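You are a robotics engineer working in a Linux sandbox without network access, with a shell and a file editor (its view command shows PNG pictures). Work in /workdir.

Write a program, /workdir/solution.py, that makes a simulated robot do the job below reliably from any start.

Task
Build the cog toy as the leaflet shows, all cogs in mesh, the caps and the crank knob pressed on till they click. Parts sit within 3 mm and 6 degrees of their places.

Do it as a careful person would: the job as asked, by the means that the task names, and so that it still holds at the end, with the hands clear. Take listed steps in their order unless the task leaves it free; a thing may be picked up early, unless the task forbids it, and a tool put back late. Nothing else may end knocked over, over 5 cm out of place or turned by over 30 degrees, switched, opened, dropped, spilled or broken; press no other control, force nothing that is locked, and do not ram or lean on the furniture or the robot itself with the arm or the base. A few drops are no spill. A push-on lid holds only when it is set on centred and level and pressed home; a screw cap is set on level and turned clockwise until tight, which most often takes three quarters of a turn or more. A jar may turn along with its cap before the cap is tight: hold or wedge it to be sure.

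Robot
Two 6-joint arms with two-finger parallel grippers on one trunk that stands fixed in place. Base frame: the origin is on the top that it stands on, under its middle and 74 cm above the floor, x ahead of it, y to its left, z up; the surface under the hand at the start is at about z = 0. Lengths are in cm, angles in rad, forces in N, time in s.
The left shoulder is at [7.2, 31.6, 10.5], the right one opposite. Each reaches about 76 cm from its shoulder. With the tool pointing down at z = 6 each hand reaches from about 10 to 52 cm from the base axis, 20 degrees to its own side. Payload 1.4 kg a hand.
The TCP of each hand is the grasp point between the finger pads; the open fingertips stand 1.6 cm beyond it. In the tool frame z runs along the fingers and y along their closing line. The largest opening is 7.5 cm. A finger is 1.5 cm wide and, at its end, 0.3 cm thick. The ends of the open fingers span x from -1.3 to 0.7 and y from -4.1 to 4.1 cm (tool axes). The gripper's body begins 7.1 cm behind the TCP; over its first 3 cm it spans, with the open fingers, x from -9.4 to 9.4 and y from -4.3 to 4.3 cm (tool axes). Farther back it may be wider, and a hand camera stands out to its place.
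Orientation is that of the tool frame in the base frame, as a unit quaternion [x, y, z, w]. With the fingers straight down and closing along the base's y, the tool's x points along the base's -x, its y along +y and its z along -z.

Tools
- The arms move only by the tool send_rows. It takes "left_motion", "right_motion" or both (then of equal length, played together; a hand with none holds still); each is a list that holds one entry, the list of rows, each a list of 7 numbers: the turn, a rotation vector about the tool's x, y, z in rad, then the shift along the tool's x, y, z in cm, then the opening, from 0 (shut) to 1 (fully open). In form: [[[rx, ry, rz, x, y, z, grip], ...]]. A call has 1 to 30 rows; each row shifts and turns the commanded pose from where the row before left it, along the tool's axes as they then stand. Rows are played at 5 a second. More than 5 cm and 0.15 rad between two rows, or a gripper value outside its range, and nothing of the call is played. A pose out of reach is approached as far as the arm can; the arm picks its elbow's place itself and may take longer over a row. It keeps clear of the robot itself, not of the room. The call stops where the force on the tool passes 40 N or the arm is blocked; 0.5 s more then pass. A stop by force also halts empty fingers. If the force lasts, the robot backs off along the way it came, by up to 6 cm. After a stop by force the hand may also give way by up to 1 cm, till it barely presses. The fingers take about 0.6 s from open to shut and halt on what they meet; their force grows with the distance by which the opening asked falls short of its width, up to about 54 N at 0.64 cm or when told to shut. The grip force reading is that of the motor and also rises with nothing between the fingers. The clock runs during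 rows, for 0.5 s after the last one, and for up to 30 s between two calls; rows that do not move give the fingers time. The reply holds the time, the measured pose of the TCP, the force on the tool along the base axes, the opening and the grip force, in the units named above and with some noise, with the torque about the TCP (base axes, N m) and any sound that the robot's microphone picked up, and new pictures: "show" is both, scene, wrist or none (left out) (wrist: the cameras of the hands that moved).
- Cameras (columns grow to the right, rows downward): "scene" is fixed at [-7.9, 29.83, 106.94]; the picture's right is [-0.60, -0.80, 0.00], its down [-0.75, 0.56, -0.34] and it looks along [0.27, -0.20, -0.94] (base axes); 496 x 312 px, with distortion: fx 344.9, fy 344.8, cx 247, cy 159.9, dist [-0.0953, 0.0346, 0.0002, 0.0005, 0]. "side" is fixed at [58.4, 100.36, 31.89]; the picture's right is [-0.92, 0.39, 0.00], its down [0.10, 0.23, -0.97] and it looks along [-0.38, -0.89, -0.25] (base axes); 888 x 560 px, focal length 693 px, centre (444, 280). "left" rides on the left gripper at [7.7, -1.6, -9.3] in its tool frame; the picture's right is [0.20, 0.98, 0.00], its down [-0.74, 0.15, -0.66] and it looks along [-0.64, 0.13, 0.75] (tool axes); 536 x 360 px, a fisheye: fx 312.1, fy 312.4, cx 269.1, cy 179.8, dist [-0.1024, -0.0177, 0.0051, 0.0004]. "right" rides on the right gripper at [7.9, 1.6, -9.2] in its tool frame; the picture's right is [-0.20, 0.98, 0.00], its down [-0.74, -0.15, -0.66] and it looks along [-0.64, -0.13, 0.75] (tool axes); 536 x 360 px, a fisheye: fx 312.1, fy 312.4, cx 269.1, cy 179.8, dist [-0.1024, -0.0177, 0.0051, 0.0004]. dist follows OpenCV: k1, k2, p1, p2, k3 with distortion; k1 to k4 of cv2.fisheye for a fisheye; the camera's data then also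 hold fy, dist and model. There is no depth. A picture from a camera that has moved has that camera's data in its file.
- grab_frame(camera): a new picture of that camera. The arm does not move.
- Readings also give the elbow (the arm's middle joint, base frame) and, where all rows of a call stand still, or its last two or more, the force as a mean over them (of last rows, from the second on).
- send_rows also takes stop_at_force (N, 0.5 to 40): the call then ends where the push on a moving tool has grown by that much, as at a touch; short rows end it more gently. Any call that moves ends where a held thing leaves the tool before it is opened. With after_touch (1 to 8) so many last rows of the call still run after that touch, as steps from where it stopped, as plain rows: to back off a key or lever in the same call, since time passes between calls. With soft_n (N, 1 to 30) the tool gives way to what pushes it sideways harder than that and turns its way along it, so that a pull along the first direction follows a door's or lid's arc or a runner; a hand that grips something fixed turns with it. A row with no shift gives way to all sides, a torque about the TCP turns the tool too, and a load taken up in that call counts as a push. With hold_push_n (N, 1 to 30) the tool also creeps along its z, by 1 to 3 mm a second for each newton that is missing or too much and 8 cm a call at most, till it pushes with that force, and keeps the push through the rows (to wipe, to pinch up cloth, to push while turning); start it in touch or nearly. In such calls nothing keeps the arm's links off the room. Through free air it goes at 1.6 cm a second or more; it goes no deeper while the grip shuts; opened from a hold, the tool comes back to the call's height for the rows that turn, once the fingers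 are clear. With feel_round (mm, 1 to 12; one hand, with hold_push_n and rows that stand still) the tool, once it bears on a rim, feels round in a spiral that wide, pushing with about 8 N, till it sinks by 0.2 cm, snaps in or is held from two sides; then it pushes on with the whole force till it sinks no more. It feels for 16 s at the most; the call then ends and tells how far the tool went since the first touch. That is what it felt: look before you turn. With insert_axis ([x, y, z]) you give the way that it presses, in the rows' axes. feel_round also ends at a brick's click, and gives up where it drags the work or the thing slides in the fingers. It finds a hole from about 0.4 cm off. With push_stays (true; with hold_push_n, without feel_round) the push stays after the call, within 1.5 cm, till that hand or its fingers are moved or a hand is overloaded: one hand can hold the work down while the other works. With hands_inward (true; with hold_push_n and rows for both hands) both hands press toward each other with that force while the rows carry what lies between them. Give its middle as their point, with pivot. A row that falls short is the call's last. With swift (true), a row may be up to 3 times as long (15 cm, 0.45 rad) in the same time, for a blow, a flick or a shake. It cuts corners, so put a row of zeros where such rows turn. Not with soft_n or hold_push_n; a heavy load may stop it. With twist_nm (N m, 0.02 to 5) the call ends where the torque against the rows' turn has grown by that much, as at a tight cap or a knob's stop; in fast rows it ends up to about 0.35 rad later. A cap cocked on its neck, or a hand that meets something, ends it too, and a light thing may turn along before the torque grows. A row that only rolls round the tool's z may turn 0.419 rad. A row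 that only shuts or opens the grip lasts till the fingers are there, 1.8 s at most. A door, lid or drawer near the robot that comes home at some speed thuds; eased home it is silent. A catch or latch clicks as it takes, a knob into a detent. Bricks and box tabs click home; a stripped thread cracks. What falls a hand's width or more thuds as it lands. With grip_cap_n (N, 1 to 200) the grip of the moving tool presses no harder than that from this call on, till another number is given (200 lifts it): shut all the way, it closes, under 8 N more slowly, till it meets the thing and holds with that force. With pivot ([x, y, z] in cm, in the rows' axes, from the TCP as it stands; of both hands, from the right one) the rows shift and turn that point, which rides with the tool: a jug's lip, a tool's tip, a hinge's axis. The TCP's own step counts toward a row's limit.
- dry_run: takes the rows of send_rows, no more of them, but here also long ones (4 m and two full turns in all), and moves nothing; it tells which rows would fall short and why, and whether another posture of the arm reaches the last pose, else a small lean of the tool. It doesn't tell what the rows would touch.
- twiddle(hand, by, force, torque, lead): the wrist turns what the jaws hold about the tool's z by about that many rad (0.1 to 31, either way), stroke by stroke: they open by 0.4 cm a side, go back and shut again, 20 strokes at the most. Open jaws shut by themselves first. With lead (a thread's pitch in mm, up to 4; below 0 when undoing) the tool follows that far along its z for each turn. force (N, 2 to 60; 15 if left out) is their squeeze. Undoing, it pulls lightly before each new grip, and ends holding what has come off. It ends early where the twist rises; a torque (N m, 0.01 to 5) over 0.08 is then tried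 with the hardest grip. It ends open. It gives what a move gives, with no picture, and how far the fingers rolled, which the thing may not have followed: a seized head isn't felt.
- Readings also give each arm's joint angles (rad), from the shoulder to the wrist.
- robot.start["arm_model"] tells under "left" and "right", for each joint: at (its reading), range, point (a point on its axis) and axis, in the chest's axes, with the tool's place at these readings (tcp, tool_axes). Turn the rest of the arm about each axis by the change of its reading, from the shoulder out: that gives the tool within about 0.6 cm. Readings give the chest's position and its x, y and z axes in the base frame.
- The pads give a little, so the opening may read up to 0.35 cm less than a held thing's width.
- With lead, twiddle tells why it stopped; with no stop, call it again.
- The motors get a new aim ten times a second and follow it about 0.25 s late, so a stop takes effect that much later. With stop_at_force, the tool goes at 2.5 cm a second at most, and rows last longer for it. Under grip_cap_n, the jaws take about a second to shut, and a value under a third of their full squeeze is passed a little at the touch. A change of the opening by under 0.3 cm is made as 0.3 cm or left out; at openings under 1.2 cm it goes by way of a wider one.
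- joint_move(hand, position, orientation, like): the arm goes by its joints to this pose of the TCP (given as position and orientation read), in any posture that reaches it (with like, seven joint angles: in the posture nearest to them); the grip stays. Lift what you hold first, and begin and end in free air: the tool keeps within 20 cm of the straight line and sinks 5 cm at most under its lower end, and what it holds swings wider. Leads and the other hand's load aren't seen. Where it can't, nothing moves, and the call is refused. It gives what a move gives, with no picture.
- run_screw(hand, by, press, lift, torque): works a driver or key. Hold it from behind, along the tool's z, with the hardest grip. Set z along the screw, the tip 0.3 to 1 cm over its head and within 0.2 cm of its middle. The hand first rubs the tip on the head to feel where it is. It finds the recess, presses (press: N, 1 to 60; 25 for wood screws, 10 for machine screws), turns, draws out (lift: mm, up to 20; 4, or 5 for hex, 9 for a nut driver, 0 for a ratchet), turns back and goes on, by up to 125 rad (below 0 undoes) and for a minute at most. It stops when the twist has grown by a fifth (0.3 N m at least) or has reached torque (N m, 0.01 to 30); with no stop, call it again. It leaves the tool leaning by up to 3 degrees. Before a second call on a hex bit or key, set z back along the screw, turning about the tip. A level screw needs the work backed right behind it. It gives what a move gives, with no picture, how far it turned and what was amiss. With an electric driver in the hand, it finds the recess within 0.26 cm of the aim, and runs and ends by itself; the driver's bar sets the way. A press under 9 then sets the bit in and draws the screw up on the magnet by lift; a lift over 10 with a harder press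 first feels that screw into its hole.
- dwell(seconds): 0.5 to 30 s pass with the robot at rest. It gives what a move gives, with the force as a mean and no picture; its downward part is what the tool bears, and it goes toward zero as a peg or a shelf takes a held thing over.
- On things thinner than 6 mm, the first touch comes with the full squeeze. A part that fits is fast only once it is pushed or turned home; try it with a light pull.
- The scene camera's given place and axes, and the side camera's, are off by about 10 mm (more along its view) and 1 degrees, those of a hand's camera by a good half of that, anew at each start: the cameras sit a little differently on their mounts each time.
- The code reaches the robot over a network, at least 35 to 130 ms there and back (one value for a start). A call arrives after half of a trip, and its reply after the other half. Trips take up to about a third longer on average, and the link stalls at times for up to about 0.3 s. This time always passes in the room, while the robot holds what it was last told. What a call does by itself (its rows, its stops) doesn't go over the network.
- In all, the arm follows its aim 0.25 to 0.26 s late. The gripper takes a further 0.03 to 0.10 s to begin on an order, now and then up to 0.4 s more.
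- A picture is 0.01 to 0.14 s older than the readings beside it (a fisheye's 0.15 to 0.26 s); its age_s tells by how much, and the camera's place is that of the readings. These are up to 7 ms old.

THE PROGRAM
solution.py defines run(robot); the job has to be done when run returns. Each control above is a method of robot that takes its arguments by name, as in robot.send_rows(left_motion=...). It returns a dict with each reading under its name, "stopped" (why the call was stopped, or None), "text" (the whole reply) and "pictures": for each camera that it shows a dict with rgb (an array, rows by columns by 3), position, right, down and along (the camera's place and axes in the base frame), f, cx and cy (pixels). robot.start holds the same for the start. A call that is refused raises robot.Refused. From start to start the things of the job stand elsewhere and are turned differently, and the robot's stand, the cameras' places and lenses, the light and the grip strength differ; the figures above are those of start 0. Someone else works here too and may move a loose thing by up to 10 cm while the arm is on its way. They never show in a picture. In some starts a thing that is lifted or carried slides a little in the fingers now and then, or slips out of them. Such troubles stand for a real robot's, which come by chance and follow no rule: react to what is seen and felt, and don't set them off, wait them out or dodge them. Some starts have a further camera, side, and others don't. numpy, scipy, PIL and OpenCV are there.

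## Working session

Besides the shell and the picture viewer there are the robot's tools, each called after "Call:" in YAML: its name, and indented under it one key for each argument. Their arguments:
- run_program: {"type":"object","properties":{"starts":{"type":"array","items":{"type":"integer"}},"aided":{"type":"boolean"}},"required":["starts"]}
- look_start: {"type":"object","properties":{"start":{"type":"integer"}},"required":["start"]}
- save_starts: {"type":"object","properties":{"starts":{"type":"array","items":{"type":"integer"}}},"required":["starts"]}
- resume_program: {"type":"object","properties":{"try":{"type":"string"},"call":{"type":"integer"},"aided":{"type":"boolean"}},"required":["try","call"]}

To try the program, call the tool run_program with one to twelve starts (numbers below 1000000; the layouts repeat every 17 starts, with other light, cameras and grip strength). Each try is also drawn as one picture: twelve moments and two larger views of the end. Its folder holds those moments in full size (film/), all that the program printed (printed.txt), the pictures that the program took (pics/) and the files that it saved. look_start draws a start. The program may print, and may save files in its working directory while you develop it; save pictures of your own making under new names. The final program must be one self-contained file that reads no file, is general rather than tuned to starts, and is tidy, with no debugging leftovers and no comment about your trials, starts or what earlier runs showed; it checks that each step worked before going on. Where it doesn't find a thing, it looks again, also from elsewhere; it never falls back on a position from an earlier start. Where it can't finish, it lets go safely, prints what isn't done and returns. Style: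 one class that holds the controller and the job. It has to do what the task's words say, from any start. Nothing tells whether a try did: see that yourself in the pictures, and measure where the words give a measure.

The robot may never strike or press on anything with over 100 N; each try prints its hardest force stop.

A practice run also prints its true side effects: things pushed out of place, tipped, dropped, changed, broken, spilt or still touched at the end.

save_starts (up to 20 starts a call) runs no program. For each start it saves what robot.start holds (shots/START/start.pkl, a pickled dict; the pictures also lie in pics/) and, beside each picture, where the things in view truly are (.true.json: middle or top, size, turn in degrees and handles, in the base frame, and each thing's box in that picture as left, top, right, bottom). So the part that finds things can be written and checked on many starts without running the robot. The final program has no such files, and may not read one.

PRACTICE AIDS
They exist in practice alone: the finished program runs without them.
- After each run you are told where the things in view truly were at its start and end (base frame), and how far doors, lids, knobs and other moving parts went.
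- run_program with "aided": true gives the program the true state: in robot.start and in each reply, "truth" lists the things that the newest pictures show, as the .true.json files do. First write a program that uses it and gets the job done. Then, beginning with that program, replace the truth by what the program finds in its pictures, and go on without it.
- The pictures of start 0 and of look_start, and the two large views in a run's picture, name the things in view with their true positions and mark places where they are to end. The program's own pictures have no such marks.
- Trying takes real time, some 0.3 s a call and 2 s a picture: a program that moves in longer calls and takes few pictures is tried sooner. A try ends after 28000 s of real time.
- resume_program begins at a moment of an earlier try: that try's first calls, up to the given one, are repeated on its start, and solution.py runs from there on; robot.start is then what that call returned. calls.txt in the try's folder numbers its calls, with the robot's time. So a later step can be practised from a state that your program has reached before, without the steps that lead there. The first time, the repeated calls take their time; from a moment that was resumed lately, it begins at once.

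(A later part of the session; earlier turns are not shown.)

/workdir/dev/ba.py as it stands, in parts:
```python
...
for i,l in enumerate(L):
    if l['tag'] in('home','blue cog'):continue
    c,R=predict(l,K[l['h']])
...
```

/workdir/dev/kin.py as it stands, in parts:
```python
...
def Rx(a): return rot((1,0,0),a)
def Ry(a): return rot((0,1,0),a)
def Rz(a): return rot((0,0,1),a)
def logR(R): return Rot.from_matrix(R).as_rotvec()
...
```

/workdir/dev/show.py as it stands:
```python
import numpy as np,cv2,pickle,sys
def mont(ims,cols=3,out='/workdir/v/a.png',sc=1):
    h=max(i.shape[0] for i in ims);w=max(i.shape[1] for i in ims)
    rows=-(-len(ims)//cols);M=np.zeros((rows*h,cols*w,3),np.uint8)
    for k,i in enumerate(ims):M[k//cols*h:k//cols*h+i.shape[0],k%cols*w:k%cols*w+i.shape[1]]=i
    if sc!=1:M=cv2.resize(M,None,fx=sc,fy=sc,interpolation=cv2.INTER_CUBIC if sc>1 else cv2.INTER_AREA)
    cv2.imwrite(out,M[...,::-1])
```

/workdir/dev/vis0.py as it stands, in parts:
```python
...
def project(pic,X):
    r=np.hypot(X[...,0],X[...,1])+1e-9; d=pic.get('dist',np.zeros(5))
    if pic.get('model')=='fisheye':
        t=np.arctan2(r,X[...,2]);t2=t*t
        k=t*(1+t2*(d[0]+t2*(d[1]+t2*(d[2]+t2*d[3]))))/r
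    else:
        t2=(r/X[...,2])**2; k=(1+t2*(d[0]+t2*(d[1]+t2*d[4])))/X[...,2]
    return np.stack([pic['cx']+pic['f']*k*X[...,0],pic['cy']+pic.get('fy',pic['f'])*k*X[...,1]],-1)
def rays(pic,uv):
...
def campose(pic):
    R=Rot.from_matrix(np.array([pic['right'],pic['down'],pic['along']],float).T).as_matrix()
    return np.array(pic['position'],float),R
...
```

```bash
cd /workdir/dev; python -c "
from show import *
L5=pickle.load(open('../runs/005_start2/log.pkl','rb'))
ims=[]
for i in (0,2,3,8):
    l=L5[i];im=(255*(l['pic']['rgb']/255.)**.55).astype(np.uint8)[100:,60:500];print(l['r'][l['h']+'_opening'])
    im=cv2.resize(im,None,fx=2,fy=2,interpolation=cv2.INTER_CUBIC)
    for x in range(100,500,50):cv2.line(im,((x-60)*2,0),((x-60)*2,12),(255,0,0));cv2.putText(im,str(x),((x-60)*2,24),0,.4,(255,0,0))
    for y in range(150,360,50):cv2.line(im,(0,(y-100)*2),(12,(y-100)*2),(255,0,0));cv2.putText(im,str(y),(14,(y-100)*2),0,.4,(255,0,0))
    ims.append(im)
mont(ims,2)
"
```

```text
7.5
2.5
0.0
0.0
```

View /workdir/v/a.png

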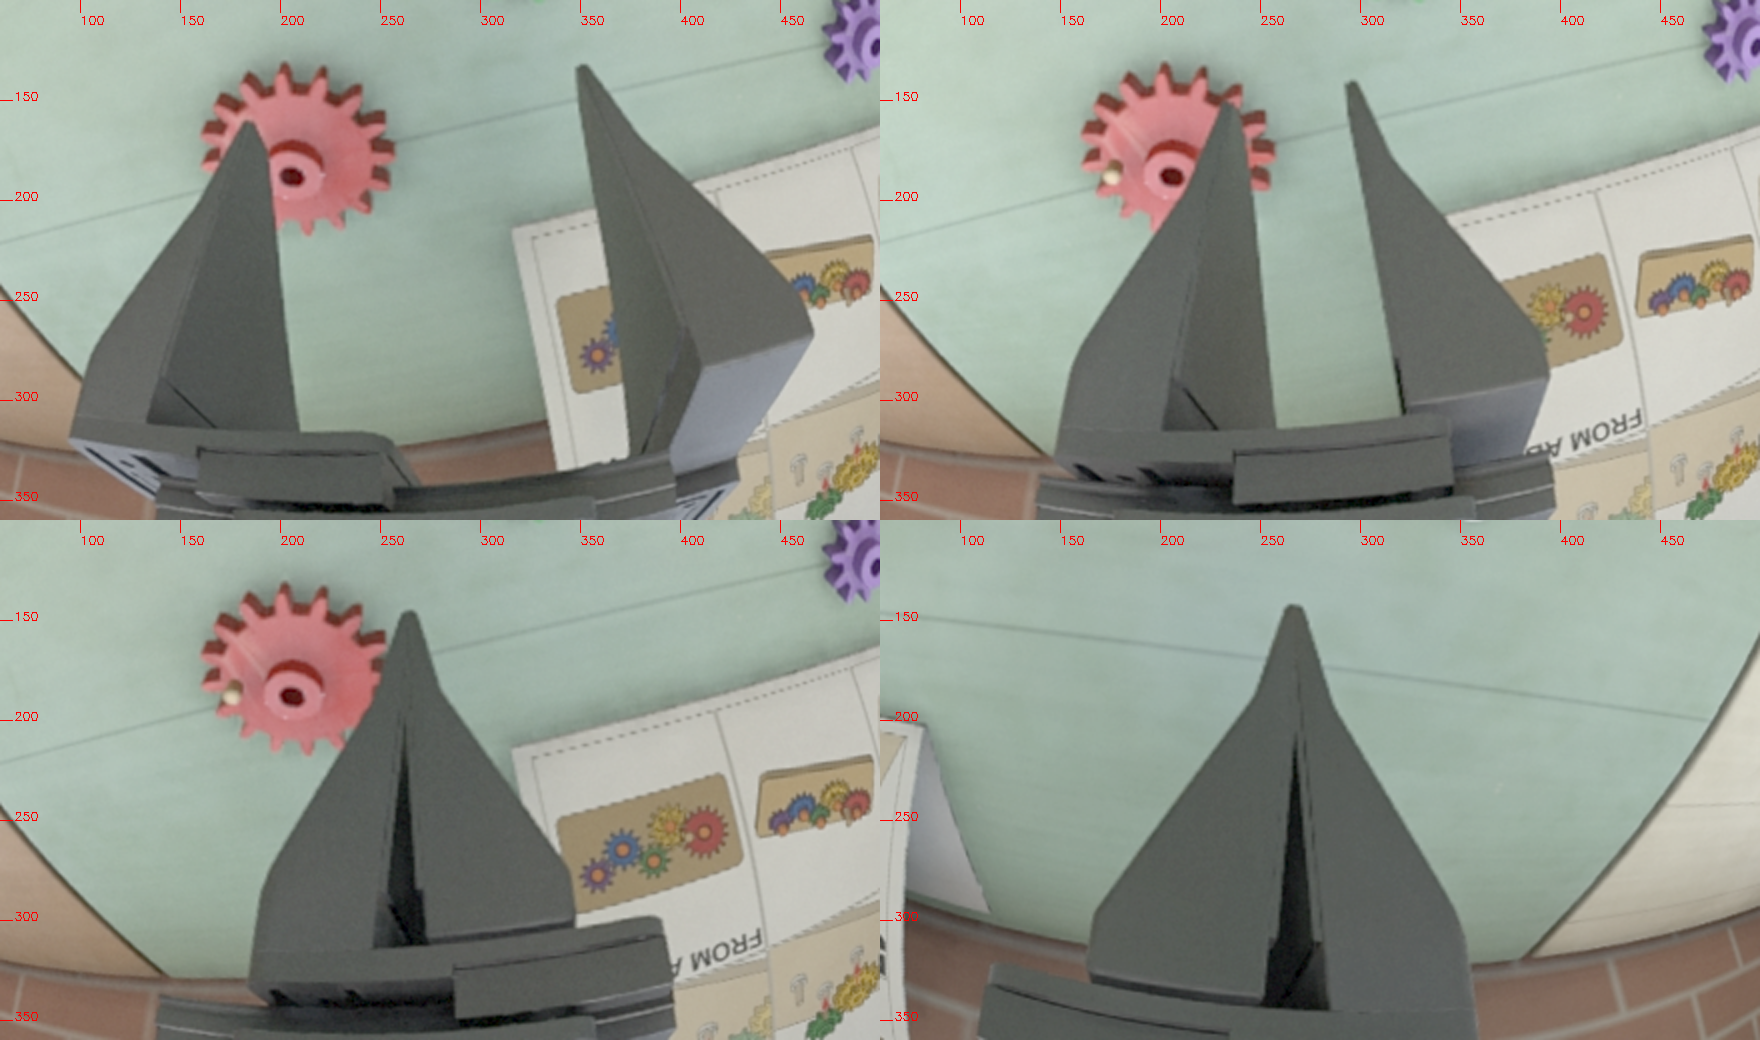

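```bash
cd /workdir/dev; cat > k3.py <<'E'
from vis0 import *
import pickle
from scipy.optimize import least_squares
np.set_printoptions(precision=3,suppress=True,linewidth=200)
L=pickle.load(open('../runs/004_start2/log.pkl','rb'))+pickle.load(open('../runs/005_start2/log.pkl','rb'))
def T(p=(0,0,0),R=np.eye(3)):
    M=np.eye(4);M[:3,:3]=R;M[:3,3]=p;return M
def fk(h,q,x):
    s=1 if h=='right' else -1
    M=T((6,-30*s,x[0]),Rz(s*q[0]))@T((x[1],0,0),Ry(q[1]))@T((0,0,x[2]),Ry(q[2]))@T((x[3],0,x[4]),Ry(q[3]))@T((0,0,x[5]),Rx(s*(q[4]-np.pi/2)))@T(R=Rz(s*q[5]))
    return M@T((x[6],0,x[7]))
def r(x):
    o=[]
    for l in L:
        h=l['h'];M=fk(h,np.array(l['r'][h+'_joint angles'])[[0,1,3,4,5,6]],x)
        o.append(np.r_[M[:3,3]-l['r'][h+'_position'],np.degrees(logR(M[:3,:3]@Rot.from_quat(l['r'][h+'_orientation']).as_matrix().T))])
    return np.array(o)
x0=np.array([10.51,2,26.4,-6,24.5,7.4,4.4,16.62]);e=r(x0);print(e.mean(0),e.std(0))
s=least_squares(lambda x:r(x)[:,:3].ravel(),x0);print(s.x,r(s.x).std(0))
for h in('left','right'):
    o=[]
    for l in L:
        if l['h']!=h:continue
        M=fk(h,np.array(l['r'][h+'_joint angles'])[[0,1,3,4,5,6]],s.x);C=np.linalg.inv(M)@T(*campose(l['pic']));o.append(np.r_[C[:3,3],np.degrees(logR(C[:3,:3]))])
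    print(h,np.mean(o,0),np.std(o,0));C=T(np.mean(o,0)[:3],Rot.from_rotvec(np.radians(np.mean(o,0)[3:])).as_matrix())
    if h=='right':CR=C
pic=L[62]['pic']
# right camera: vertices picked at two openings
def tri(obs):
    A=[];b=[]
    for (u,v),sg,op in obs:
        d=CR[:3,:3]@rays(pic,(u,v));c=CR[:3,3]-[0,sg*op/2,0];P=np.eye(3)-np.outer(d,d);S=np.diag([1,sg,1]);A.append(P@S);b.append(P@c)
    A=np.vstack(A);b=np.concatenate(b);x=np.linalg.lstsq(A,b,rcond=None)[0];return x,np.abs(A@x-b).max()
f=lambda x,y,ox=0,oy=0:((x-ox)/2+60,(y-oy)/2+100)
print('apex+',tri([(f(583,64),1,7.5),(f(1353,81,880),1,2.5),(f(412,609,0,520),1,0)]))
print('apex-',tri([(f(248,121),-1,7.5),(f(1226,102,880),-1,2.5),(f(406,610,0,520),-1,0)]))
print('knee+',tri([(f(645,148),1,7.5),(f(1393,162,880),1,2.5),(f(442,693,0,520),1,0)]))
print('shoulder+',tri([(f(802,293),1,7.5),(f(1540,335,880),1,2.5),(f(570,880,0,520),1,0)]))
print('corner+',tri([(f(813,336),1,7.5),(f(1550,377,880),1,2.5),(f(576,914,0,520),1,0)]))
print('inner+',tri([(f(703,368),1,7.5),(f(1405,403,880),1,2.5),(f(427,934,0,520),1,0)]))
print('shoulder-',tri([(f(92,355),-1,7.5),(f(1076,355,880),-1,2.5),(f(265,882,0,520),-1,0)]))
print('corner-',tri([(f(70,436),-1,7.5),(f(1054,458,880),-1,2.5),(f(250,985,0,520),-1,0)]))
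print('bar-',tri([(f(385,434),-1,7.5),(f(1442,414,880),-1,2.5),(f(657,915,0,520),-1,0)]))
for (u,v),sg,op in ((f(268,152),-1,7.5),(f(299,430),-1,7.5),(f(629,455),1,7.5),(f(1277,428,880),-1,2.5),(f(1242,128,880),-1,2.5)):
    d=CR[:3,:3]@rays(pic,(u,v));c=CR[:3,3];print(c+d*(sg*op/2-c[1])/d[1])
E
python k3.py
```

```text
[ 0.002  0.001  0.014 -0.002 -0.003  0.003] [0.022 0.024 0.025 0.062 0.064 0.069]
[10.512  1.988 26.408 -6.005 24.501  7.326  4.396 16.723] [0.022 0.023 0.025 0.062 0.064 0.069]
left [  7.796  -1.588  -9.268 -34.317 -27.93   74.757] [0.033 0.047 0.019 0.071 0.053 0.056]
right [  7.788   1.545  -9.244 -29.508 -36.209  96.898] [0.054 0.041 0.021 0.069 0.057 0.053]
apex+ (array([ 0.296, -0.107,  1.861]), np.float64(0.047605729425130736))
apex- (array([0.29 , 0.317, 1.889]), np.float64(0.06586383475890324))
knee+ (array([ 0.317,  0.45 , -1.007]), np.float64(0.06534794210984327))
shoulder+ (array([ 0.383,  2.116, -5.044]), np.float64(0.0746646824131707))
corner+ (array([ 0.239,  2.144, -5.654]), np.float64(0.0475987601785115))
inner+ (array([ 0.428,  0.15 , -5.724]), np.float64(0.024586732075232806))
shoulder- (array([ 0.182,  2.503, -4.43 ]), np.float64(0.07014026593567557))
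corner- (array([ 0.21 ,  2.515, -6.327]), np.float64(0.07757163190195904))
bar- (array([ 0.083, -3.206, -5.821]), np.float64(0.054820737558246346))
[-0.487 -3.75   1.584]
[-4.372 -3.75  -3.668]
[-6.712  3.75  -4.348]
[-3.549 -1.25  -4.085]
[ 0.125 -1.25   1.049]
```

```bash
cd /workdir/dev; python -c "
from show import *
L5=pickle.load(open('../runs/005_start2/log.pkl','rb'))
ims=[]
for i in (10,11,12):
    l=L5[i];im=(255*(l['pic']['rgb']/255.)**.55).astype(np.uint8)[190:,120:380]
    ims.append(cv2.resize(im,None,fx=2.4,fy=2.4,interpolation=cv2.INTER_CUBIC))
for s,box in ((0,None),(9,None),(4,None)):
    st=pickle.load(open(f'../shots/{s}/start.pkl','rb'))
    if 'side' in st['pictures']:
        from vis0 import *
        pic=st['pictures']['side'];c,R=campose(pic)
        h=min(('left','right'),key=lambda h:np.linalg.norm(np.array(st[h+'_position'])-c))
        u=project(pic,(np.array(st[h+'_position'])-c)@R).astype(int);print(u,st[h+'_position'],c)
        im=(255*(pic['rgb']/255.)**.6).astype(np.uint8)[max(u[1]-280,0):u[1]+40,max(u[0]-200,0):u[0]+200]
        ims.append(cv2.resize(im,None,fx=1.5,fy=1.5,interpolation=cv2.INTER_CUBIC))
mont(ims,3)
"
```

```text
[637 331] [19.4, 52.73, 11.61] [ 58.4  100.36  31.89]
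[303 309] [39.64, 29.61, 12.16] [-38.91 104.47  37.72]
[560 277] [39.7, -29.68, 12.21] [ -6.66 -99.97  50.13]
```

View /workdir/v/a.png

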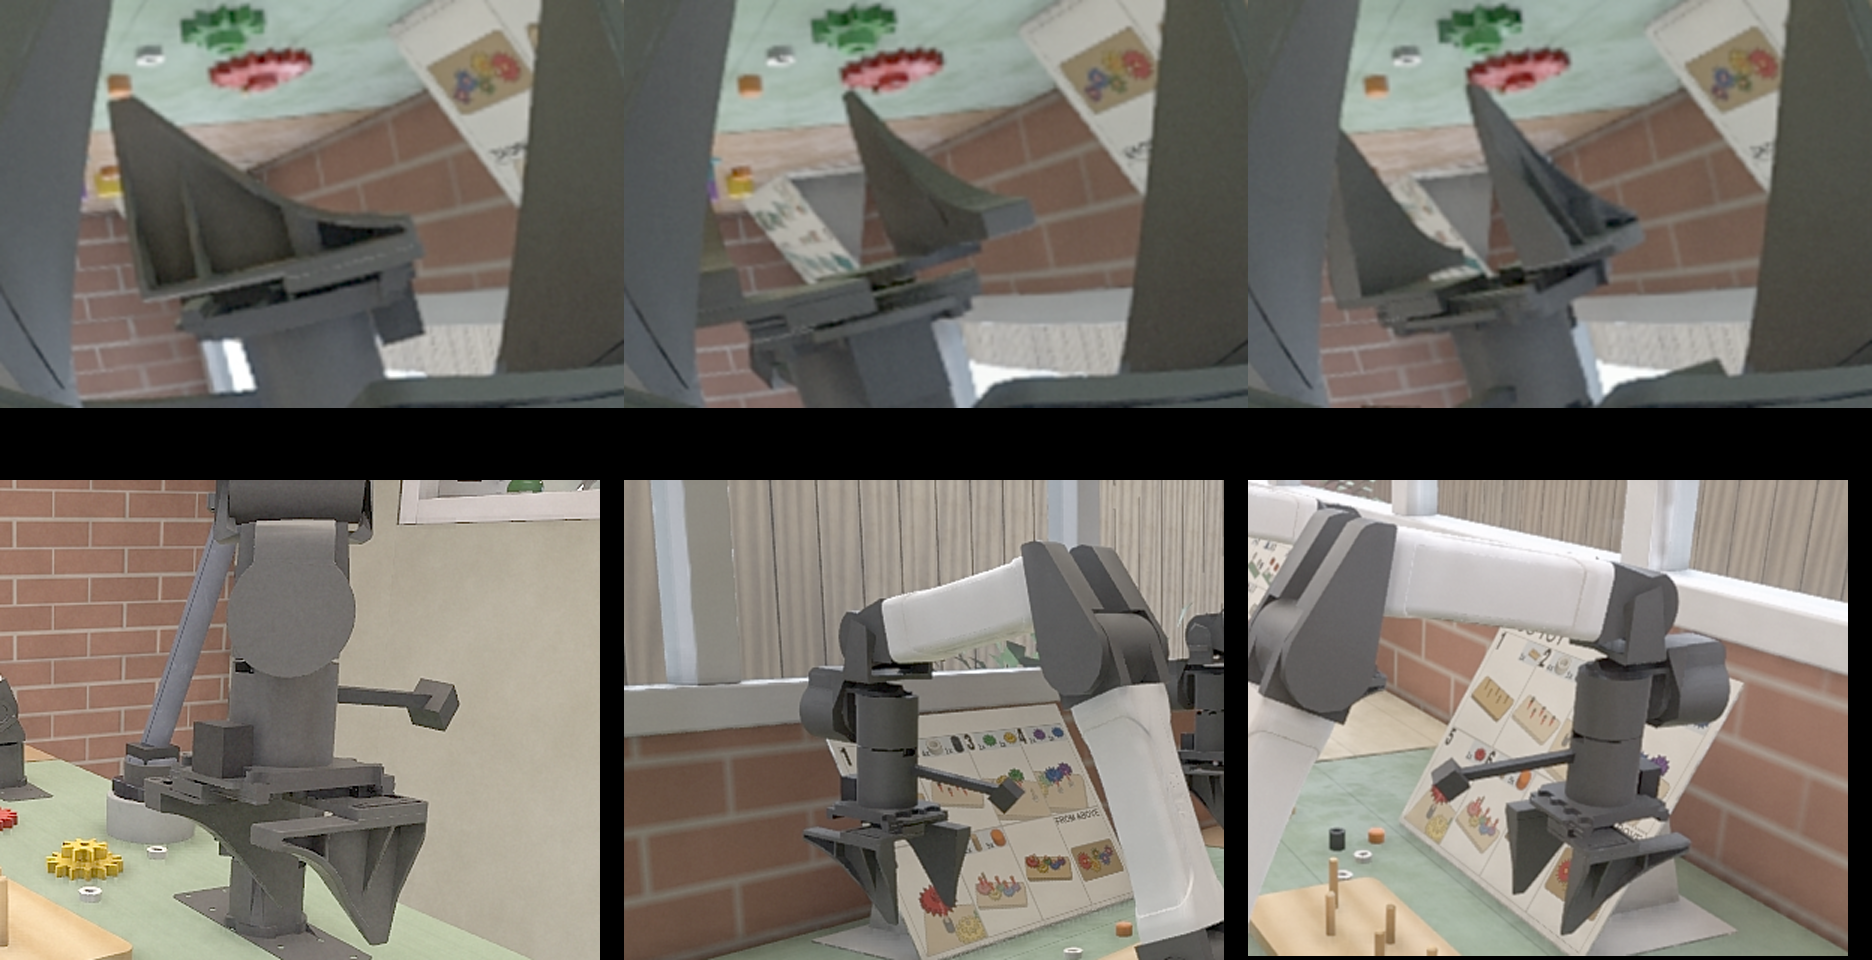

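```bash
mkdir -p /workdir/src; cd /workdir/src; cat > a_base.py <<'E'
"""Builds the cog toy of the leaflet with two arms and their hand cameras.

The hand cameras survey the table; the same pictures calibrate the arms. Each part is then
measured from close by, picked, measured again in the fingers together with the board, put on
its axle and checked. Lengths are in cm, angles in rad, poses are 4 x 4 matrices.
"""
from types import SimpleNamespace as Record

import cv2
import numpy as np
from numpy.linalg import inv, norm
from scipy.spatial.transform import Rotation

DEG = np.pi / 180

# The arm: the offset before each joint, the joint axes, and the TCP beyond the last joint.
LINKS = np.array([(0, 0, 10.51), (2, 0, 0), (0, 0, 26.4), (-6, 0, 24.5), (0, 0, 7.35), (0, 0, 0)])
AXES = np.eye(3)[[2, 1, 1, 1, 0, 2]]
TCP = np.array([4.4, 0, 16.7])
FULL_OPENING = 7.5
# What the readings do not tell, as a mean and a spread: joint offsets, the camera's mount,
# sag per N m of gravity, and backlash.
ERROR_MEAN = np.array([[0] * 6, [0] * 6, [0, .06, .1, .6, 1.3, 0], [-.15, 0, 0, 0, 0, -.04]]) * DEG
ERROR_SPREAD = np.array([[1.5, 1.5, 1.5, 3, 3, 3], [30, 30, 30, .7, .7, .7],
                         [.01, .1, .15, .4, .8, .8], [.1, .05, .03, .05, .1, .1]]) * DEG
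STAND_SPREAD = np.array([1, 1, 1, .015, .015, .015])
# A finger's corners in the tool frame, level by level, with y counted from its pad.
FINGER = np.array([[(.7, 0, 1.6), (.7, .3, 1.6), (-.6, .3, 1.6), (-.6, 0, 1.6)],
                   [(.7, 0, -1.3), (.7, .75, -1.3), (-3.5, .9, -1.3), (-3.5, 0, -1.3)],
                   [(.8, 0, -4.8), (.8, 2.4, -4.8), (-5.8, 2.3, -3.1), (-5.8, 0, -3.1)],
                   [(.8, 0, -6.8), (.8, 2.5, -6.8), (-9.8, 2.5, -3.5), (-9.8, 0, -3.5)]])

# The toy. Axles: place on the board and height of the top.
BOARD = Record(length=29.6, width=16., corner=1.5, height=1.98)
AXLES = np.array([(-8.832, .802, 7.5), (-3.305, -1.777, 6.5), (.628, 2.897, 6.),
                  (5.213, -.32, 6.), (9.965, 2.649, 6.)])
AXLE_RADIUS = .49
HUB_RADIUS = 1.26
DISC = 1.18
PINION = Record(teeth=8, foot=1.5)
PIN = Record(offset=2.75, radius=.37, height=.95)
TOOTH = ((-.552, .325), (0, .281), (.388, .133))
KINDS = {
    'short spacer': Record(colour='white', radius=1., height=.9, teeth=0, count=4),
    'tall spacer': Record(colour='black', radius=1., height=2.4, teeth=0, count=1),
    'cap': Record(colour='orange', radius=1.04, height=1.5, teeth=0, count=5),
    'knob': Record(colour='wood', radius=.9, height=4., teeth=0, count=1),
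    'red cog': Record(colour='red', radius=4.4, height=2.2, teeth=16, count=1),
    'yellow cog': Record(colour='yellow', radius=3.9, height=2.7, teeth=14, count=1),
    'green cog': Record(colour='green', radius=2.9, height=2.2, teeth=10, count=1),
    'blue cog': Record(colour='blue', radius=3.4, height=2.2, teeth=12, count=1),
    'purple cog': Record(colour='purple', radius=2.9, height=2.2, teeth=10, count=1),
}
LEAFLET = Record(width=36., lean=26 * DEG, depth=16.)

# Colours as log red/green, log blue/green and log brightness, each relative to the table.
TABLE_CHROMA = (-.11, -.18)
PALETTE = [('table', 0, 0, 0), ('table', 0, .04, -.45), ('white', .11, .12, .3),
           ('white', .17, .13, -.15), ('black', .08, .08, -1.15), ('wood', .31, -.15, .15),
           ('wood', .41, -.24, -.4), ('orange', .67, -.52, -.1), ('orange', .8, -.65, -.6),
           ('red', .9, .07, -.45), ('red', 1.2, 0, -1.1), ('yellow', .34, -.7, 0),
           ('yellow', .45, -1.2, -.6), ('green', -.33, -.3, -.35), ('green', -.55, -.55, -.9),
           ('blue', -.27, .6, -.5), ('purple', .47, .72, -.7)]
COLOURS = ['hidden'] + sorted({entry[0] for entry in PALETTE})


# ---------------------------------------------------------------- poses and the arm's geometry

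def pose(shift=(0, 0, 0), turn=(0, 0, 0)):
    """Poses from shifts and rotation vectors, singly or stacked."""
    shift, turn = np.broadcast_arrays(np.array(shift, float), np.array(turn, float))
    out = np.zeros(shift.shape[:-1] + (4, 4))
    matrices = Rotation.from_rotvec(turn.reshape(-1, 3).copy()).as_matrix()
    out[..., :3, :3] = matrices.reshape(shift.shape + (3,))
    out[..., :3, 3] = shift
    out[..., 3, 3] = 1
    return out


def about(axis, angle):
    """A turn about the axis 'x', 'y' or 'z'."""
    return pose(turn=np.multiply.outer(angle, np.eye(3)['xyz'.index(axis)]))


def raised(frame, height):
    return pose(np.multiply.outer(height, (0, 0, 1))) @ frame


def gap(to, origin):
    """The shift and the turn, along the base axes, that lead from one pose to another."""
    turn = to[..., :3, :3] @ np.swapaxes(origin[..., :3, :3], -1, -2)
    vector = Rotation.from_matrix(turn.reshape(-1, 3, 3)).as_rotvec().reshape(turn.shape[:-1])
    return np.concatenate([to[..., :3, 3] - origin[..., :3, 3], vector], -1)


def moved(frame, step):
    """The pose after such a shift and turn."""
    out = pose(turn=step[..., 3:]) @ frame
    out[..., :3, 3] = frame[..., :3, 3] + step[..., :3]
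    return out


def apply(frame, points):
    return points @ np.swapaxes(frame[..., :3, :3], -1, -2) + frame[..., None, :3, 3]


def unit(vectors):
    return vectors / (norm(vectors, axis=-1, keepdims=True) + 1e-12)


def wrap(angle, period=2 * np.pi):
    return (angle + period / 2) % period - period / 2


def heading(frame):
    """The turn about the vertical of a thing that stands or lies, told by its y axis."""
    return np.arctan2(-frame[..., 0, 1], frame[..., 1, 1])


def joint_frames(foot, angles):
    """The frames of the six joints and, last, that of the TCP."""
    links = pose(LINKS, AXES * angles[..., None])
    frames = [pose(foot)]
    for joint in range(6):
        frames.append(frames[-1] @ links[..., joint, :, :])
    return frames[1:] + [frames[-1] @ pose(TCP)]


def forward(foot, angles):
    return joint_frames(foot, angles)[-1]


def inverse(foot, tool):
    """The joint angles for tool poses; not a number where the arm is too short."""
    wrist = tool[..., :3, 3] - tool[..., :3, :3] @ TCP - foot
    swing = np.arctan2(wrist[..., 1], wrist[..., 0])
    rest = about('z', -swing) @ tool
    pitch = np.arctan2(rest[..., 0, 2], rest[..., 2, 2]) % (2 * np.pi)
    out = norm(wrist[..., :2], axis=-1) - LINKS[1, 0] - LINKS[4, 2] * np.sin(pitch)
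    up = wrist[..., 2] - LINKS[0, 2] - LINKS[4, 2] * np.cos(pitch)
    upper, fore = LINKS[2, 2], norm(LINKS[3])
    cosine = (out ** 2 + up ** 2 - upper ** 2 - fore ** 2) / (2 * upper * fore)
    bend = np.arccos(np.where(np.abs(cosine) < .97, cosine, np.nan))
    shoulder = np.arctan2(out, up) - np.arctan2(fore * np.sin(bend), upper + fore * np.cos(bend))
    elbow = bend - np.arctan2(LINKS[3, 0], LINKS[3, 2])
    return np.stack([swing, shoulder, elbow, pitch - shoulder - elbow,
                     -np.arcsin(rest[..., 1, 2].clip(-1, 1)),
                     np.arctan2(rest[..., 1, 0], rest[..., 1, 1])], -1)


def gravity_torques(angles):
    """What the arm's own weight puts on each joint, in N m."""
    frames = joint_frames((0, 0, 0), angles)
    at = [frame[..., :3, 3] for frame in frames]
    masses = [(1, 1.3, (at[1] + at[2]) / 2), (2, 1., (at[2] + at[3]) / 2), (3, .6, at[4]),
              (5, .9, apply(frames[6], np.array([[-3., 0, -9]]))[..., 0, :])]
    return np.stack([sum((np.cross(centre - at[joint], (0, 0, -.0981 * mass))
                          * (frames[joint][..., :3, :3] @ AXES[joint])).sum(-1)
                         for last, mass, centre in masses if last >= joint)
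                     for joint in range(6)], -1)


def finger_corners(opening):
    """Both fingers' corners, as (finger, level, corner, xyz)."""
    one = FINGER + (0, opening / 2, 0)
    return np.array([one, one * (1, -1, 1)])


def hand_points(opening):
    """Points on the parts of the hand that can come near anything, in the tool frame."""
    corners = finger_corners(opening)
    edges = np.linspace(corners[:, :-1], corners[:, 1:], 5).reshape(-1, 3)
    block = [(x, y, z) for x, z in ((9.3, -8), (6.5, -7.8), (9.3, -10.5), (-9.4, -7.1), (-11, -16))
             for y in (-3, 0, 3)]
    return np.vstack([np.unique(edges.round(2), axis=0), block])


# ---------------------------------------------------------------- models of the things

def circle(radius, sides=32):
    angle = np.arange(sides) * 2 * np.pi / sides
    return radius * np.c_[np.cos(angle), np.sin(angle)] / np.cos(np.pi / sides) ** .5


def toothed(teeth):
    flank = np.array([(teeth / 4 + out, -half) for out, half in TOOTH])
    flank[0, 0] = np.sqrt(flank[0, 0] ** 2 - flank[0, 1] ** 2)
    tooth = np.vstack([flank, flank[::-1] * (1, -1)])
    return np.vstack([tooth @ turn[:2, :2].T
                      for turn in about('z', np.arange(teeth) * 2 * np.pi / teeth)])


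def board_outline():
    inner = np.array([BOARD.length, BOARD.width]) / 2 - BOARD.corner
    arcs = []
    for quarter, signs in enumerate(((1, 1), (-1, 1), (-1, -1), (1, -1))):
        angle = (quarter + np.linspace(0, 1, 6)) * np.pi / 2
        arcs.append(inner * signs + BOARD.corner * np.c_[np.cos(angle), np.sin(angle)])
    sides = [np.linspace(arcs[i][-1], arcs[(i + 1) % 4][0], (46, 24)[i % 2])[1:-1]
             for i in range(4)]
    return np.vstack([piece for pair in zip(arcs, sides) for piece in pair])


def solid(outline, bottom, top, at=(0, 0), rounding=0., chamfer=0., levels=3, drawn=True):
    """An upright prism. Each sample of its edges holds a point, a tangent, the normals of the
    two faces that meet there, and whether it is sharp enough to show inside the silhouette."""
    profile = [(0, bottom)]
    if rounding:
        profile += [(rounding * (1 - np.cos(a)), top - rounding * (1 - np.sin(a)))
                    for a in np.linspace(0, np.pi / 2, 5)]
    else:
        profile += [(0, top - chamfer), (chamfer, top)] if chamfer else [(0, top)]
    following = np.roll(outline, -1, 0)
    along = np.c_[unit(following - outline), np.zeros(len(outline))]
    out, up = np.cross(along, (0, 0, 1)), np.array([0, 0, 1.]) + 0 * along
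    middles = np.c_[(outline + following) / 2 + at, np.zeros(len(outline))]
    corners = np.c_[outline + at, np.zeros(len(outline))]
    slopes = unit(np.diff(profile, axis=0))
    faces = [-up] + [rise * out + inset * up for inset, rise in slopes] + [up]
    samples = [(middles - inset * out + z * up, along, faces[i], faces[i + 1],
                up * (i == 0 or not rounding)) for i, (inset, z) in enumerate(profile)]
    samples += [(corners + z * up, up, out, np.roll(out, 1, 0), 0 * up)
                for z in np.linspace(bottom, profile[1][1], 2 * levels + 1)[1::2]]
    rim = np.vstack([corners, middles])[:, :2] - at
    return Record(edges=np.hstack(samples).transpose(1, 0, 2)[:None if drawn else 0],
                  at=np.array(at, float), bottom=bottom, top=top - .4 * (rounding + chamfer),
                  bearings=np.arctan2(rim[:, 1], rim[:, 0]), radii=norm(rim, axis=1))


def bore(radius, height, facing):
    """The mouth of a hole in a face that looks up (1) or down (-1)."""
    ring = np.c_[circle(radius, 20), np.full(20, height)]
    inward, normal = unit(-ring * (1, 1, 0)), np.tile((0., 0, facing), (20, 1))
    return Record(edges=np.stack([ring, np.cross(inward, normal), normal, normal,
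                                  np.abs(normal)], 1), radii=None)


def model(kind):
    """A part's solids, with the origin in the middle of the face that goes down."""
    spec = KINDS[kind]
    mouths = [bore(.52, 0, -1), bore(.52, spec.height, 1)]
    if kind == 'cap':
        return [solid(circle(spec.radius), 0, spec.height, rounding=.34), mouths[0]]
    if kind == 'knob':
        return [solid(circle(spec.radius), 0, spec.height, rounding=.4, levels=8),
                bore(PIN.radius, 0, -1)]
    if not spec.teeth:
        return [solid(circle(spec.radius), 0, spec.height)] + mouths
    if kind == 'yellow cog':
        upper = solid(toothed(PINION.teeth), PINION.foot, spec.height, levels=1)
    else:
        upper = solid(circle(HUB_RADIUS), DISC, spec.height, levels=2)
    return [solid(toothed(spec.teeth), 0, DISC, levels=1), upper] + mouths


def first_hit(shape, eye, rays):
    """How far rays from the eye go before they meet one of the solids."""
    nearest = np.full(len(rays), np.inf)
    rise = np.where(np.abs(rays[:, 2]) < 1e-9, 1e-9, rays[:, 2])
    flat = (rays[:, :2] ** 2).sum(1) + 1e-12
    for body in shape:
        if body.radii is None:
            continue
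        start = eye[:2] - body.at
        middle = -(rays[:, :2] @ start) / flat
        half = np.sqrt(np.maximum(middle ** 2 - (start @ start - body.radii.max() ** 2) / flat, 0))
        ends = np.sort([(body.bottom - eye[2]) / rise, (body.top - eye[2]) / rise], 0)
        enter = np.maximum(np.maximum(ends[0], middle - half), 0)
        leave = np.minimum(ends[1], middle + half)
        which = np.flatnonzero(leave > enter)
        run = enter[which, None] + (leave - enter)[which, None] * np.linspace(.02, .98, 12)
        x, y = (start[i] + run * rays[which, i, None] for i in (0, 1))
        inside = np.hypot(x, y) + .02 < np.interp(np.arctan2(y, x), body.bearings, body.radii,
                                                  period=2 * np.pi)
        nearest[which] = np.minimum(nearest[which], np.where(inside, run, np.inf).min(1))
    return nearest


def visible_edges(shape, frame, eye, others=()):
    """The edge samples that an eye sees: points, tangents and outward directions in the thing's
    frame, and which of them lie on a silhouette. Others are (shape, pose) that may hide them."""
    points, tangents, one, two, sharp = np.vstack([b.edges for b in shape]).transpose(1, 0, 2)
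    toward = apply(inv(frame), eye[None]) - points
    fronts = [(toward * normal).sum(1) > 0 for normal in (one, two)]
    outline = fronts[0] != fronts[1]
    keep = np.flatnonzero(outline | (fronts[0] & (sharp[:, 2] > 0)))
    rays = apply(frame, points[keep]) - eye
    reach = norm(rays, axis=1)
    hits = [first_hit(body, apply(inv(at), eye[None])[0], unit(rays) @ at[:3, :3])
            for body, at in [(shape, frame), *others]]
    keep = keep[np.min(hits, 0) > reach - .25]
    return points[keep], tangents[keep], (one + two)[keep], outline[keep]


# ---------------------------------------------------------------- pictures

def stretch(lens, angle):
    """The distorted radius of a ray at this angle (fisheye) or slope (plain lens)."""
    terms = lens['dist'] if lens.get('model') == 'fisheye' else np.take(lens['dist'], (0, 1, 4))
    return angle * np.polyval([*terms[::-1], 1], angle ** 2)


def project(lens, points):
    """The pixels of points given in the camera's frame."""
    radius = np.hypot(points[..., 0], points[..., 1]) + 1e-9
    angle = np.arctan2(radius, points[..., 2])
    scale = np.where(angle < 1.25, stretch(lens, angle), 9) / radius
    return points[..., :2] * scale[..., None] * (lens['f'], lens['fy']) + (lens['cx'], lens['cy'])


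def unproject(lens, pixels):
    """The unit rays of pixels, in the camera's frame."""
    flat = (np.asarray(pixels, float) - (lens['cx'], lens['cy'])) / (lens['f'], lens['fy'])
    table = np.linspace(0, 1.25, 500)
    angle = np.interp(norm(flat, axis=-1), stretch(lens, table), table)[..., None]
    return np.concatenate([np.sin(angle) * unit(flat), np.cos(angle)], -1)


def pixels_of(view, points):
    return project(view.lens, apply(inv(view.camera), points))


def lookup(image, pixels):
    """The image's values at these pixels; zero outside it."""
    column, row = np.moveaxis(np.rint(pixels).astype(int), -1, 0)
    inside = (column >= 0) & (column < image.shape[1]) & (row >= 0) & (row < image.shape[0])
    return image[row * inside, column * inside] * inside


def shows(view, *colours):
    return np.isin(view.labels, [COLOURS.index(colour) for colour in colours])


def classify(rgb, usable, chroma):
    """Each pixel's colour name as an index, and the table's own chroma in this picture."""
    logs = np.log(cv2.GaussianBlur(rgb, (0, 0), .8) + 4)
    tone = np.dstack([logs[..., 0] - logs[..., 1], logs[..., 2] - logs[..., 1], logs.mean(2)])
    coarse, fit = tone[::4, ::4], usable[::4, ::4] & (tone[::4, ::4, 2] > 4)
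    for width in (.16, .1, .07):
        table = fit & (norm(coarse[..., :2] - chroma, axis=2) < width)
        if table.sum() > 150:
            chroma = np.median(coarse[table][:, :2], 0)
    weight = table.astype(np.float32)
    overall = np.median(coarse[table if table.sum() > 150 else fit][:, 2])
    local = ((cv2.GaussianBlur(coarse[..., 2] * weight, (0, 0), 6) + .01 * overall)
             / (cv2.GaussianBlur(weight, (0, 0), 6) + .01))
    tone[..., :2] -= chroma
    tone[..., 2] -= cv2.resize(local, rgb.shape[1::-1])
    scale = np.float32([1, 1, .16])
    marks = np.float32([entry[1:] for entry in PALETTE])
    nearest = (tone @ (2 * marks * scale).T - marks ** 2 @ scale).argmax(2)
    names = np.uint8([COLOURS.index(entry[0]) for entry in PALETTE])
    return names[nearest] * usable, chroma


def find_edges(image, pixels, normals, width):
    """The offset and the strength of the best edge along each normal. In a one-channel image
    only a fall counts."""
    step = .5 if width < 8 else 1.
    run = np.arange(-width - 3 * step, width + 3.2 * step, step)
    spots = (pixels[:, None] + normals[:, None] * run[:, None]).astype(np.float32)
    side = np.float32(.7 * normals[:, None, ::-1] * (1, -1))
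    profile = sum(cv2.remap(image, spots + k * side, None, cv2.INTER_CUBIC,
                            borderMode=cv2.BORDER_REPLICATE) for k in (-1, 0, 1)) / 3
    change = (profile[:, 3:] + profile[:, 2:-1] - profile[:, 1:-2] - profile[:, :-3]) / 2
    strength = norm(change, axis=2) if change.ndim == 3 else np.maximum(-change, 0)
    offsets = (run[2:-3] + run[3:-2]) / 2
    before, at, after = strength[:, :-2], strength[:, 1:-1], strength[:, 2:]
    score = at * (at >= before) * (at >= after) * np.exp(-.5 * (offsets / width) ** 2)
    best = np.arange(len(score)), score.argmax(1)
    vertex = (before - after)[best] / ((before + after - 2 * at)[best] - 1e-9)
    return offsets[best[1]] + step / 2 * vertex.clip(-2, 2), at[best] * (score[best] > 0)


def view_noise(view, frame, slack=1.):
    """The covariance that a picture's own uncertain place gives the pose of a thing in it."""
    lever = np.eye(6)
    lever[:3, 3:] = np.cross(frame[:3, 3] - view.camera[:3, 3], np.eye(3))
    return lever * (slack * np.repeat((.06, .002), 3)) ** 2 @ lever.T


def fit(view, shape, frame, covariance, coarse=(), fine=(2.5, 1.5, 1.2), region=None, others=()):
    """Fits a model to a picture: with the coarse widths its silhouette to a region, then with
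    the fine ones all its edges to the colours. None where too little of it is in sight."""
    prior, guess = np.eye(7) / .3 ** 2, frame
    prior[:6, :6] = inv(covariance + 1e-10 * np.eye(6))
    if len(coarse):
        region = cv2.GaussianBlur(region.astype(np.float32) * 60, (0, 0), 1)
    bias, edges, seen_at = 0., None, None
    for count, width in enumerate((*coarse, *fine)):
        rough = count < len(coarse)
        if edges is None or norm(gap(frame, seen_at) * (1, 1, 1, 5, 5, 5)) > .3:
            edges, seen_at = visible_edges(shape, frame, view.camera[:3, 3], others), frame
        points, tangents, outward = (vectors @ frame[:3, :3].T for vectors in edges[:3])
        around = pixels_of(view, points + frame[:3, 3] + .01 * np.eye(4)[:, None, 1:])
        pixels, slopes = around[0], (around[1:] - around[0]).transpose(1, 2, 0) / .01
        normals = unit((slopes @ tangents[..., None])[:, ::-1, 0] * (1, -1))
        pull = (normals[..., None] * slopes).sum(1)
        sign = np.where((pull * outward).sum(1) < 0, -1, 1)[:, None]
        use = lookup(view.clear, pixels) & (edges[3] | (not rough))
        if use.sum() < 12:
            return None
        normals, pull, points = (normals * sign)[use], (pull * sign)[use], points[use]
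        offset, strength = find_edges(region if rough else view.rgb, pixels[use], normals, width)
        rows = np.c_[pull, np.cross(points, pull), edges[3][use]]
        trust = np.minimum(strength / 12, 1) * min(1, 80 / use.sum()) / (1.5 if rough else .5) ** 2
        offset = offset - bias * rows[:, 6]
        state, step = np.r_[gap(frame, guess), bias], np.zeros(7)
        for scale in (width, width / 2, max(width / 4, .4)):
            weight = trust / (1 + ((offset - rows @ step) / scale) ** 2)
            normal, gradient = rows.T * weight @ rows, rows.T @ (weight * offset)
            step = np.linalg.solve(normal + prior, gradient - prior @ state)
        frame, bias = moved(frame, step[:6]), bias + step[6]
    left = offset - rows @ step
    agree = (np.abs(left) < (2 if rough else .8)) * np.minimum(strength / 6, 1)
    # What the picture alone says of the pose, as an offset from the result and its covariance.
    alone = inv(normal + np.diag(np.array([3, 3, 3, .3, .3, .3, .3]) ** -2.))
    return Record(pose=frame, support=agree.mean(), count=int(use.sum()),
                  share=use.sum() / len(use), offset=(alone @ (gradient - normal @ step))[:6],
                  covariance=alone[:6, :6], spread=inv(normal + prior)[:6, :6],
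                  pixels=pixels[use], agree=agree)


def best_rectangle(gain, cell, pattern, headings):
    """The (column, row, heading) where a pattern, a function of x and y in cm, gains most."""
    x, y = np.meshgrid(*[np.arange(-24, 24 + cell / 2, cell)] * 2)
    results = []
    for angle in headings:
        cos, sin = np.cos(angle), np.sin(angle)
        kernels = pattern(cos * x + sin * y, cos * y - sin * x)
        score = sum(cv2.filter2D(np.float32(layer), -1, np.float32(kernel / kernel.sum()),
                                 borderType=cv2.BORDER_CONSTANT)
                    for layer, kernel in zip(gain, kernels))
        _, top, _, where = cv2.minMaxLoc(score)
        results.append((top, *where, angle))
    return max(results)
E
cd ../dev; cat > t_cls.py <<'E'
import sys;sys.path.insert(0,'../src')
from a_base import *
from show import *
import time
COL=dict(hidden=(0,0,0),table=(90,130,90),white=(255,255,255),black=(50,50,50),wood=(210,170,110),orange=(255,120,0),red=(255,0,0),yellow=(255,255,0),green=(0,255,0),blue=(0,0,255),purple=(170,0,255))
PAL=np.uint8([COL[c] for c in COLOURS])
if __name__=='__main__':
  ims=[]
  for s,c in ((22,'right'),(24,'right'),(9,'left'),(9,'right'),(22,'left'),(3,'left')):
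    pic=pickle.load(open(f'../shots/{s}/start.pkl','rb'))['pictures'][c];t=time.time()
    lab,ch=classify(pic['rgb'].astype(np.float32),np.ones((360,536),bool),TABLE_CHROMA);print(ch,time.time()-t);ims.append(PAL[lab])
  L4=pickle.load(open('../runs/004_start2/log.pkl','rb'));L5=pickle.load(open('../runs/005_start2/log.pkl','rb'))
  for l in (L4[3],L4[30],L5[10]):
    lab,ch=classify(l['pic']['rgb'].astype(np.float32),np.ones((360,536),bool),TABLE_CHROMA);ims.append(PAL[lab])
  mont(ims)
  q=np.array([.3,.2,1.5,1.2,.2,-.7]);print(inverse(np.array([6,-30,0]),forward(np.array([6,-30,0]),q)))
E
python t_cls.py
```

```text
[-0.07546616 -0.20463705] 0.045273542404174805
[-0.16028237 -0.1423862 ] 0.021274805068969727
[-0.14436364 -0.19211459] 0.01573467254638672
[-0.12224936 -0.18190384] 0.01563096046447754
[-0.0630393  -0.26234436] 0.016712665557861328
[-0.08085012 -0.18016005] 0.01541280746459961
[ 0.3  0.2  1.5  1.2  0.2 -0.7]
```

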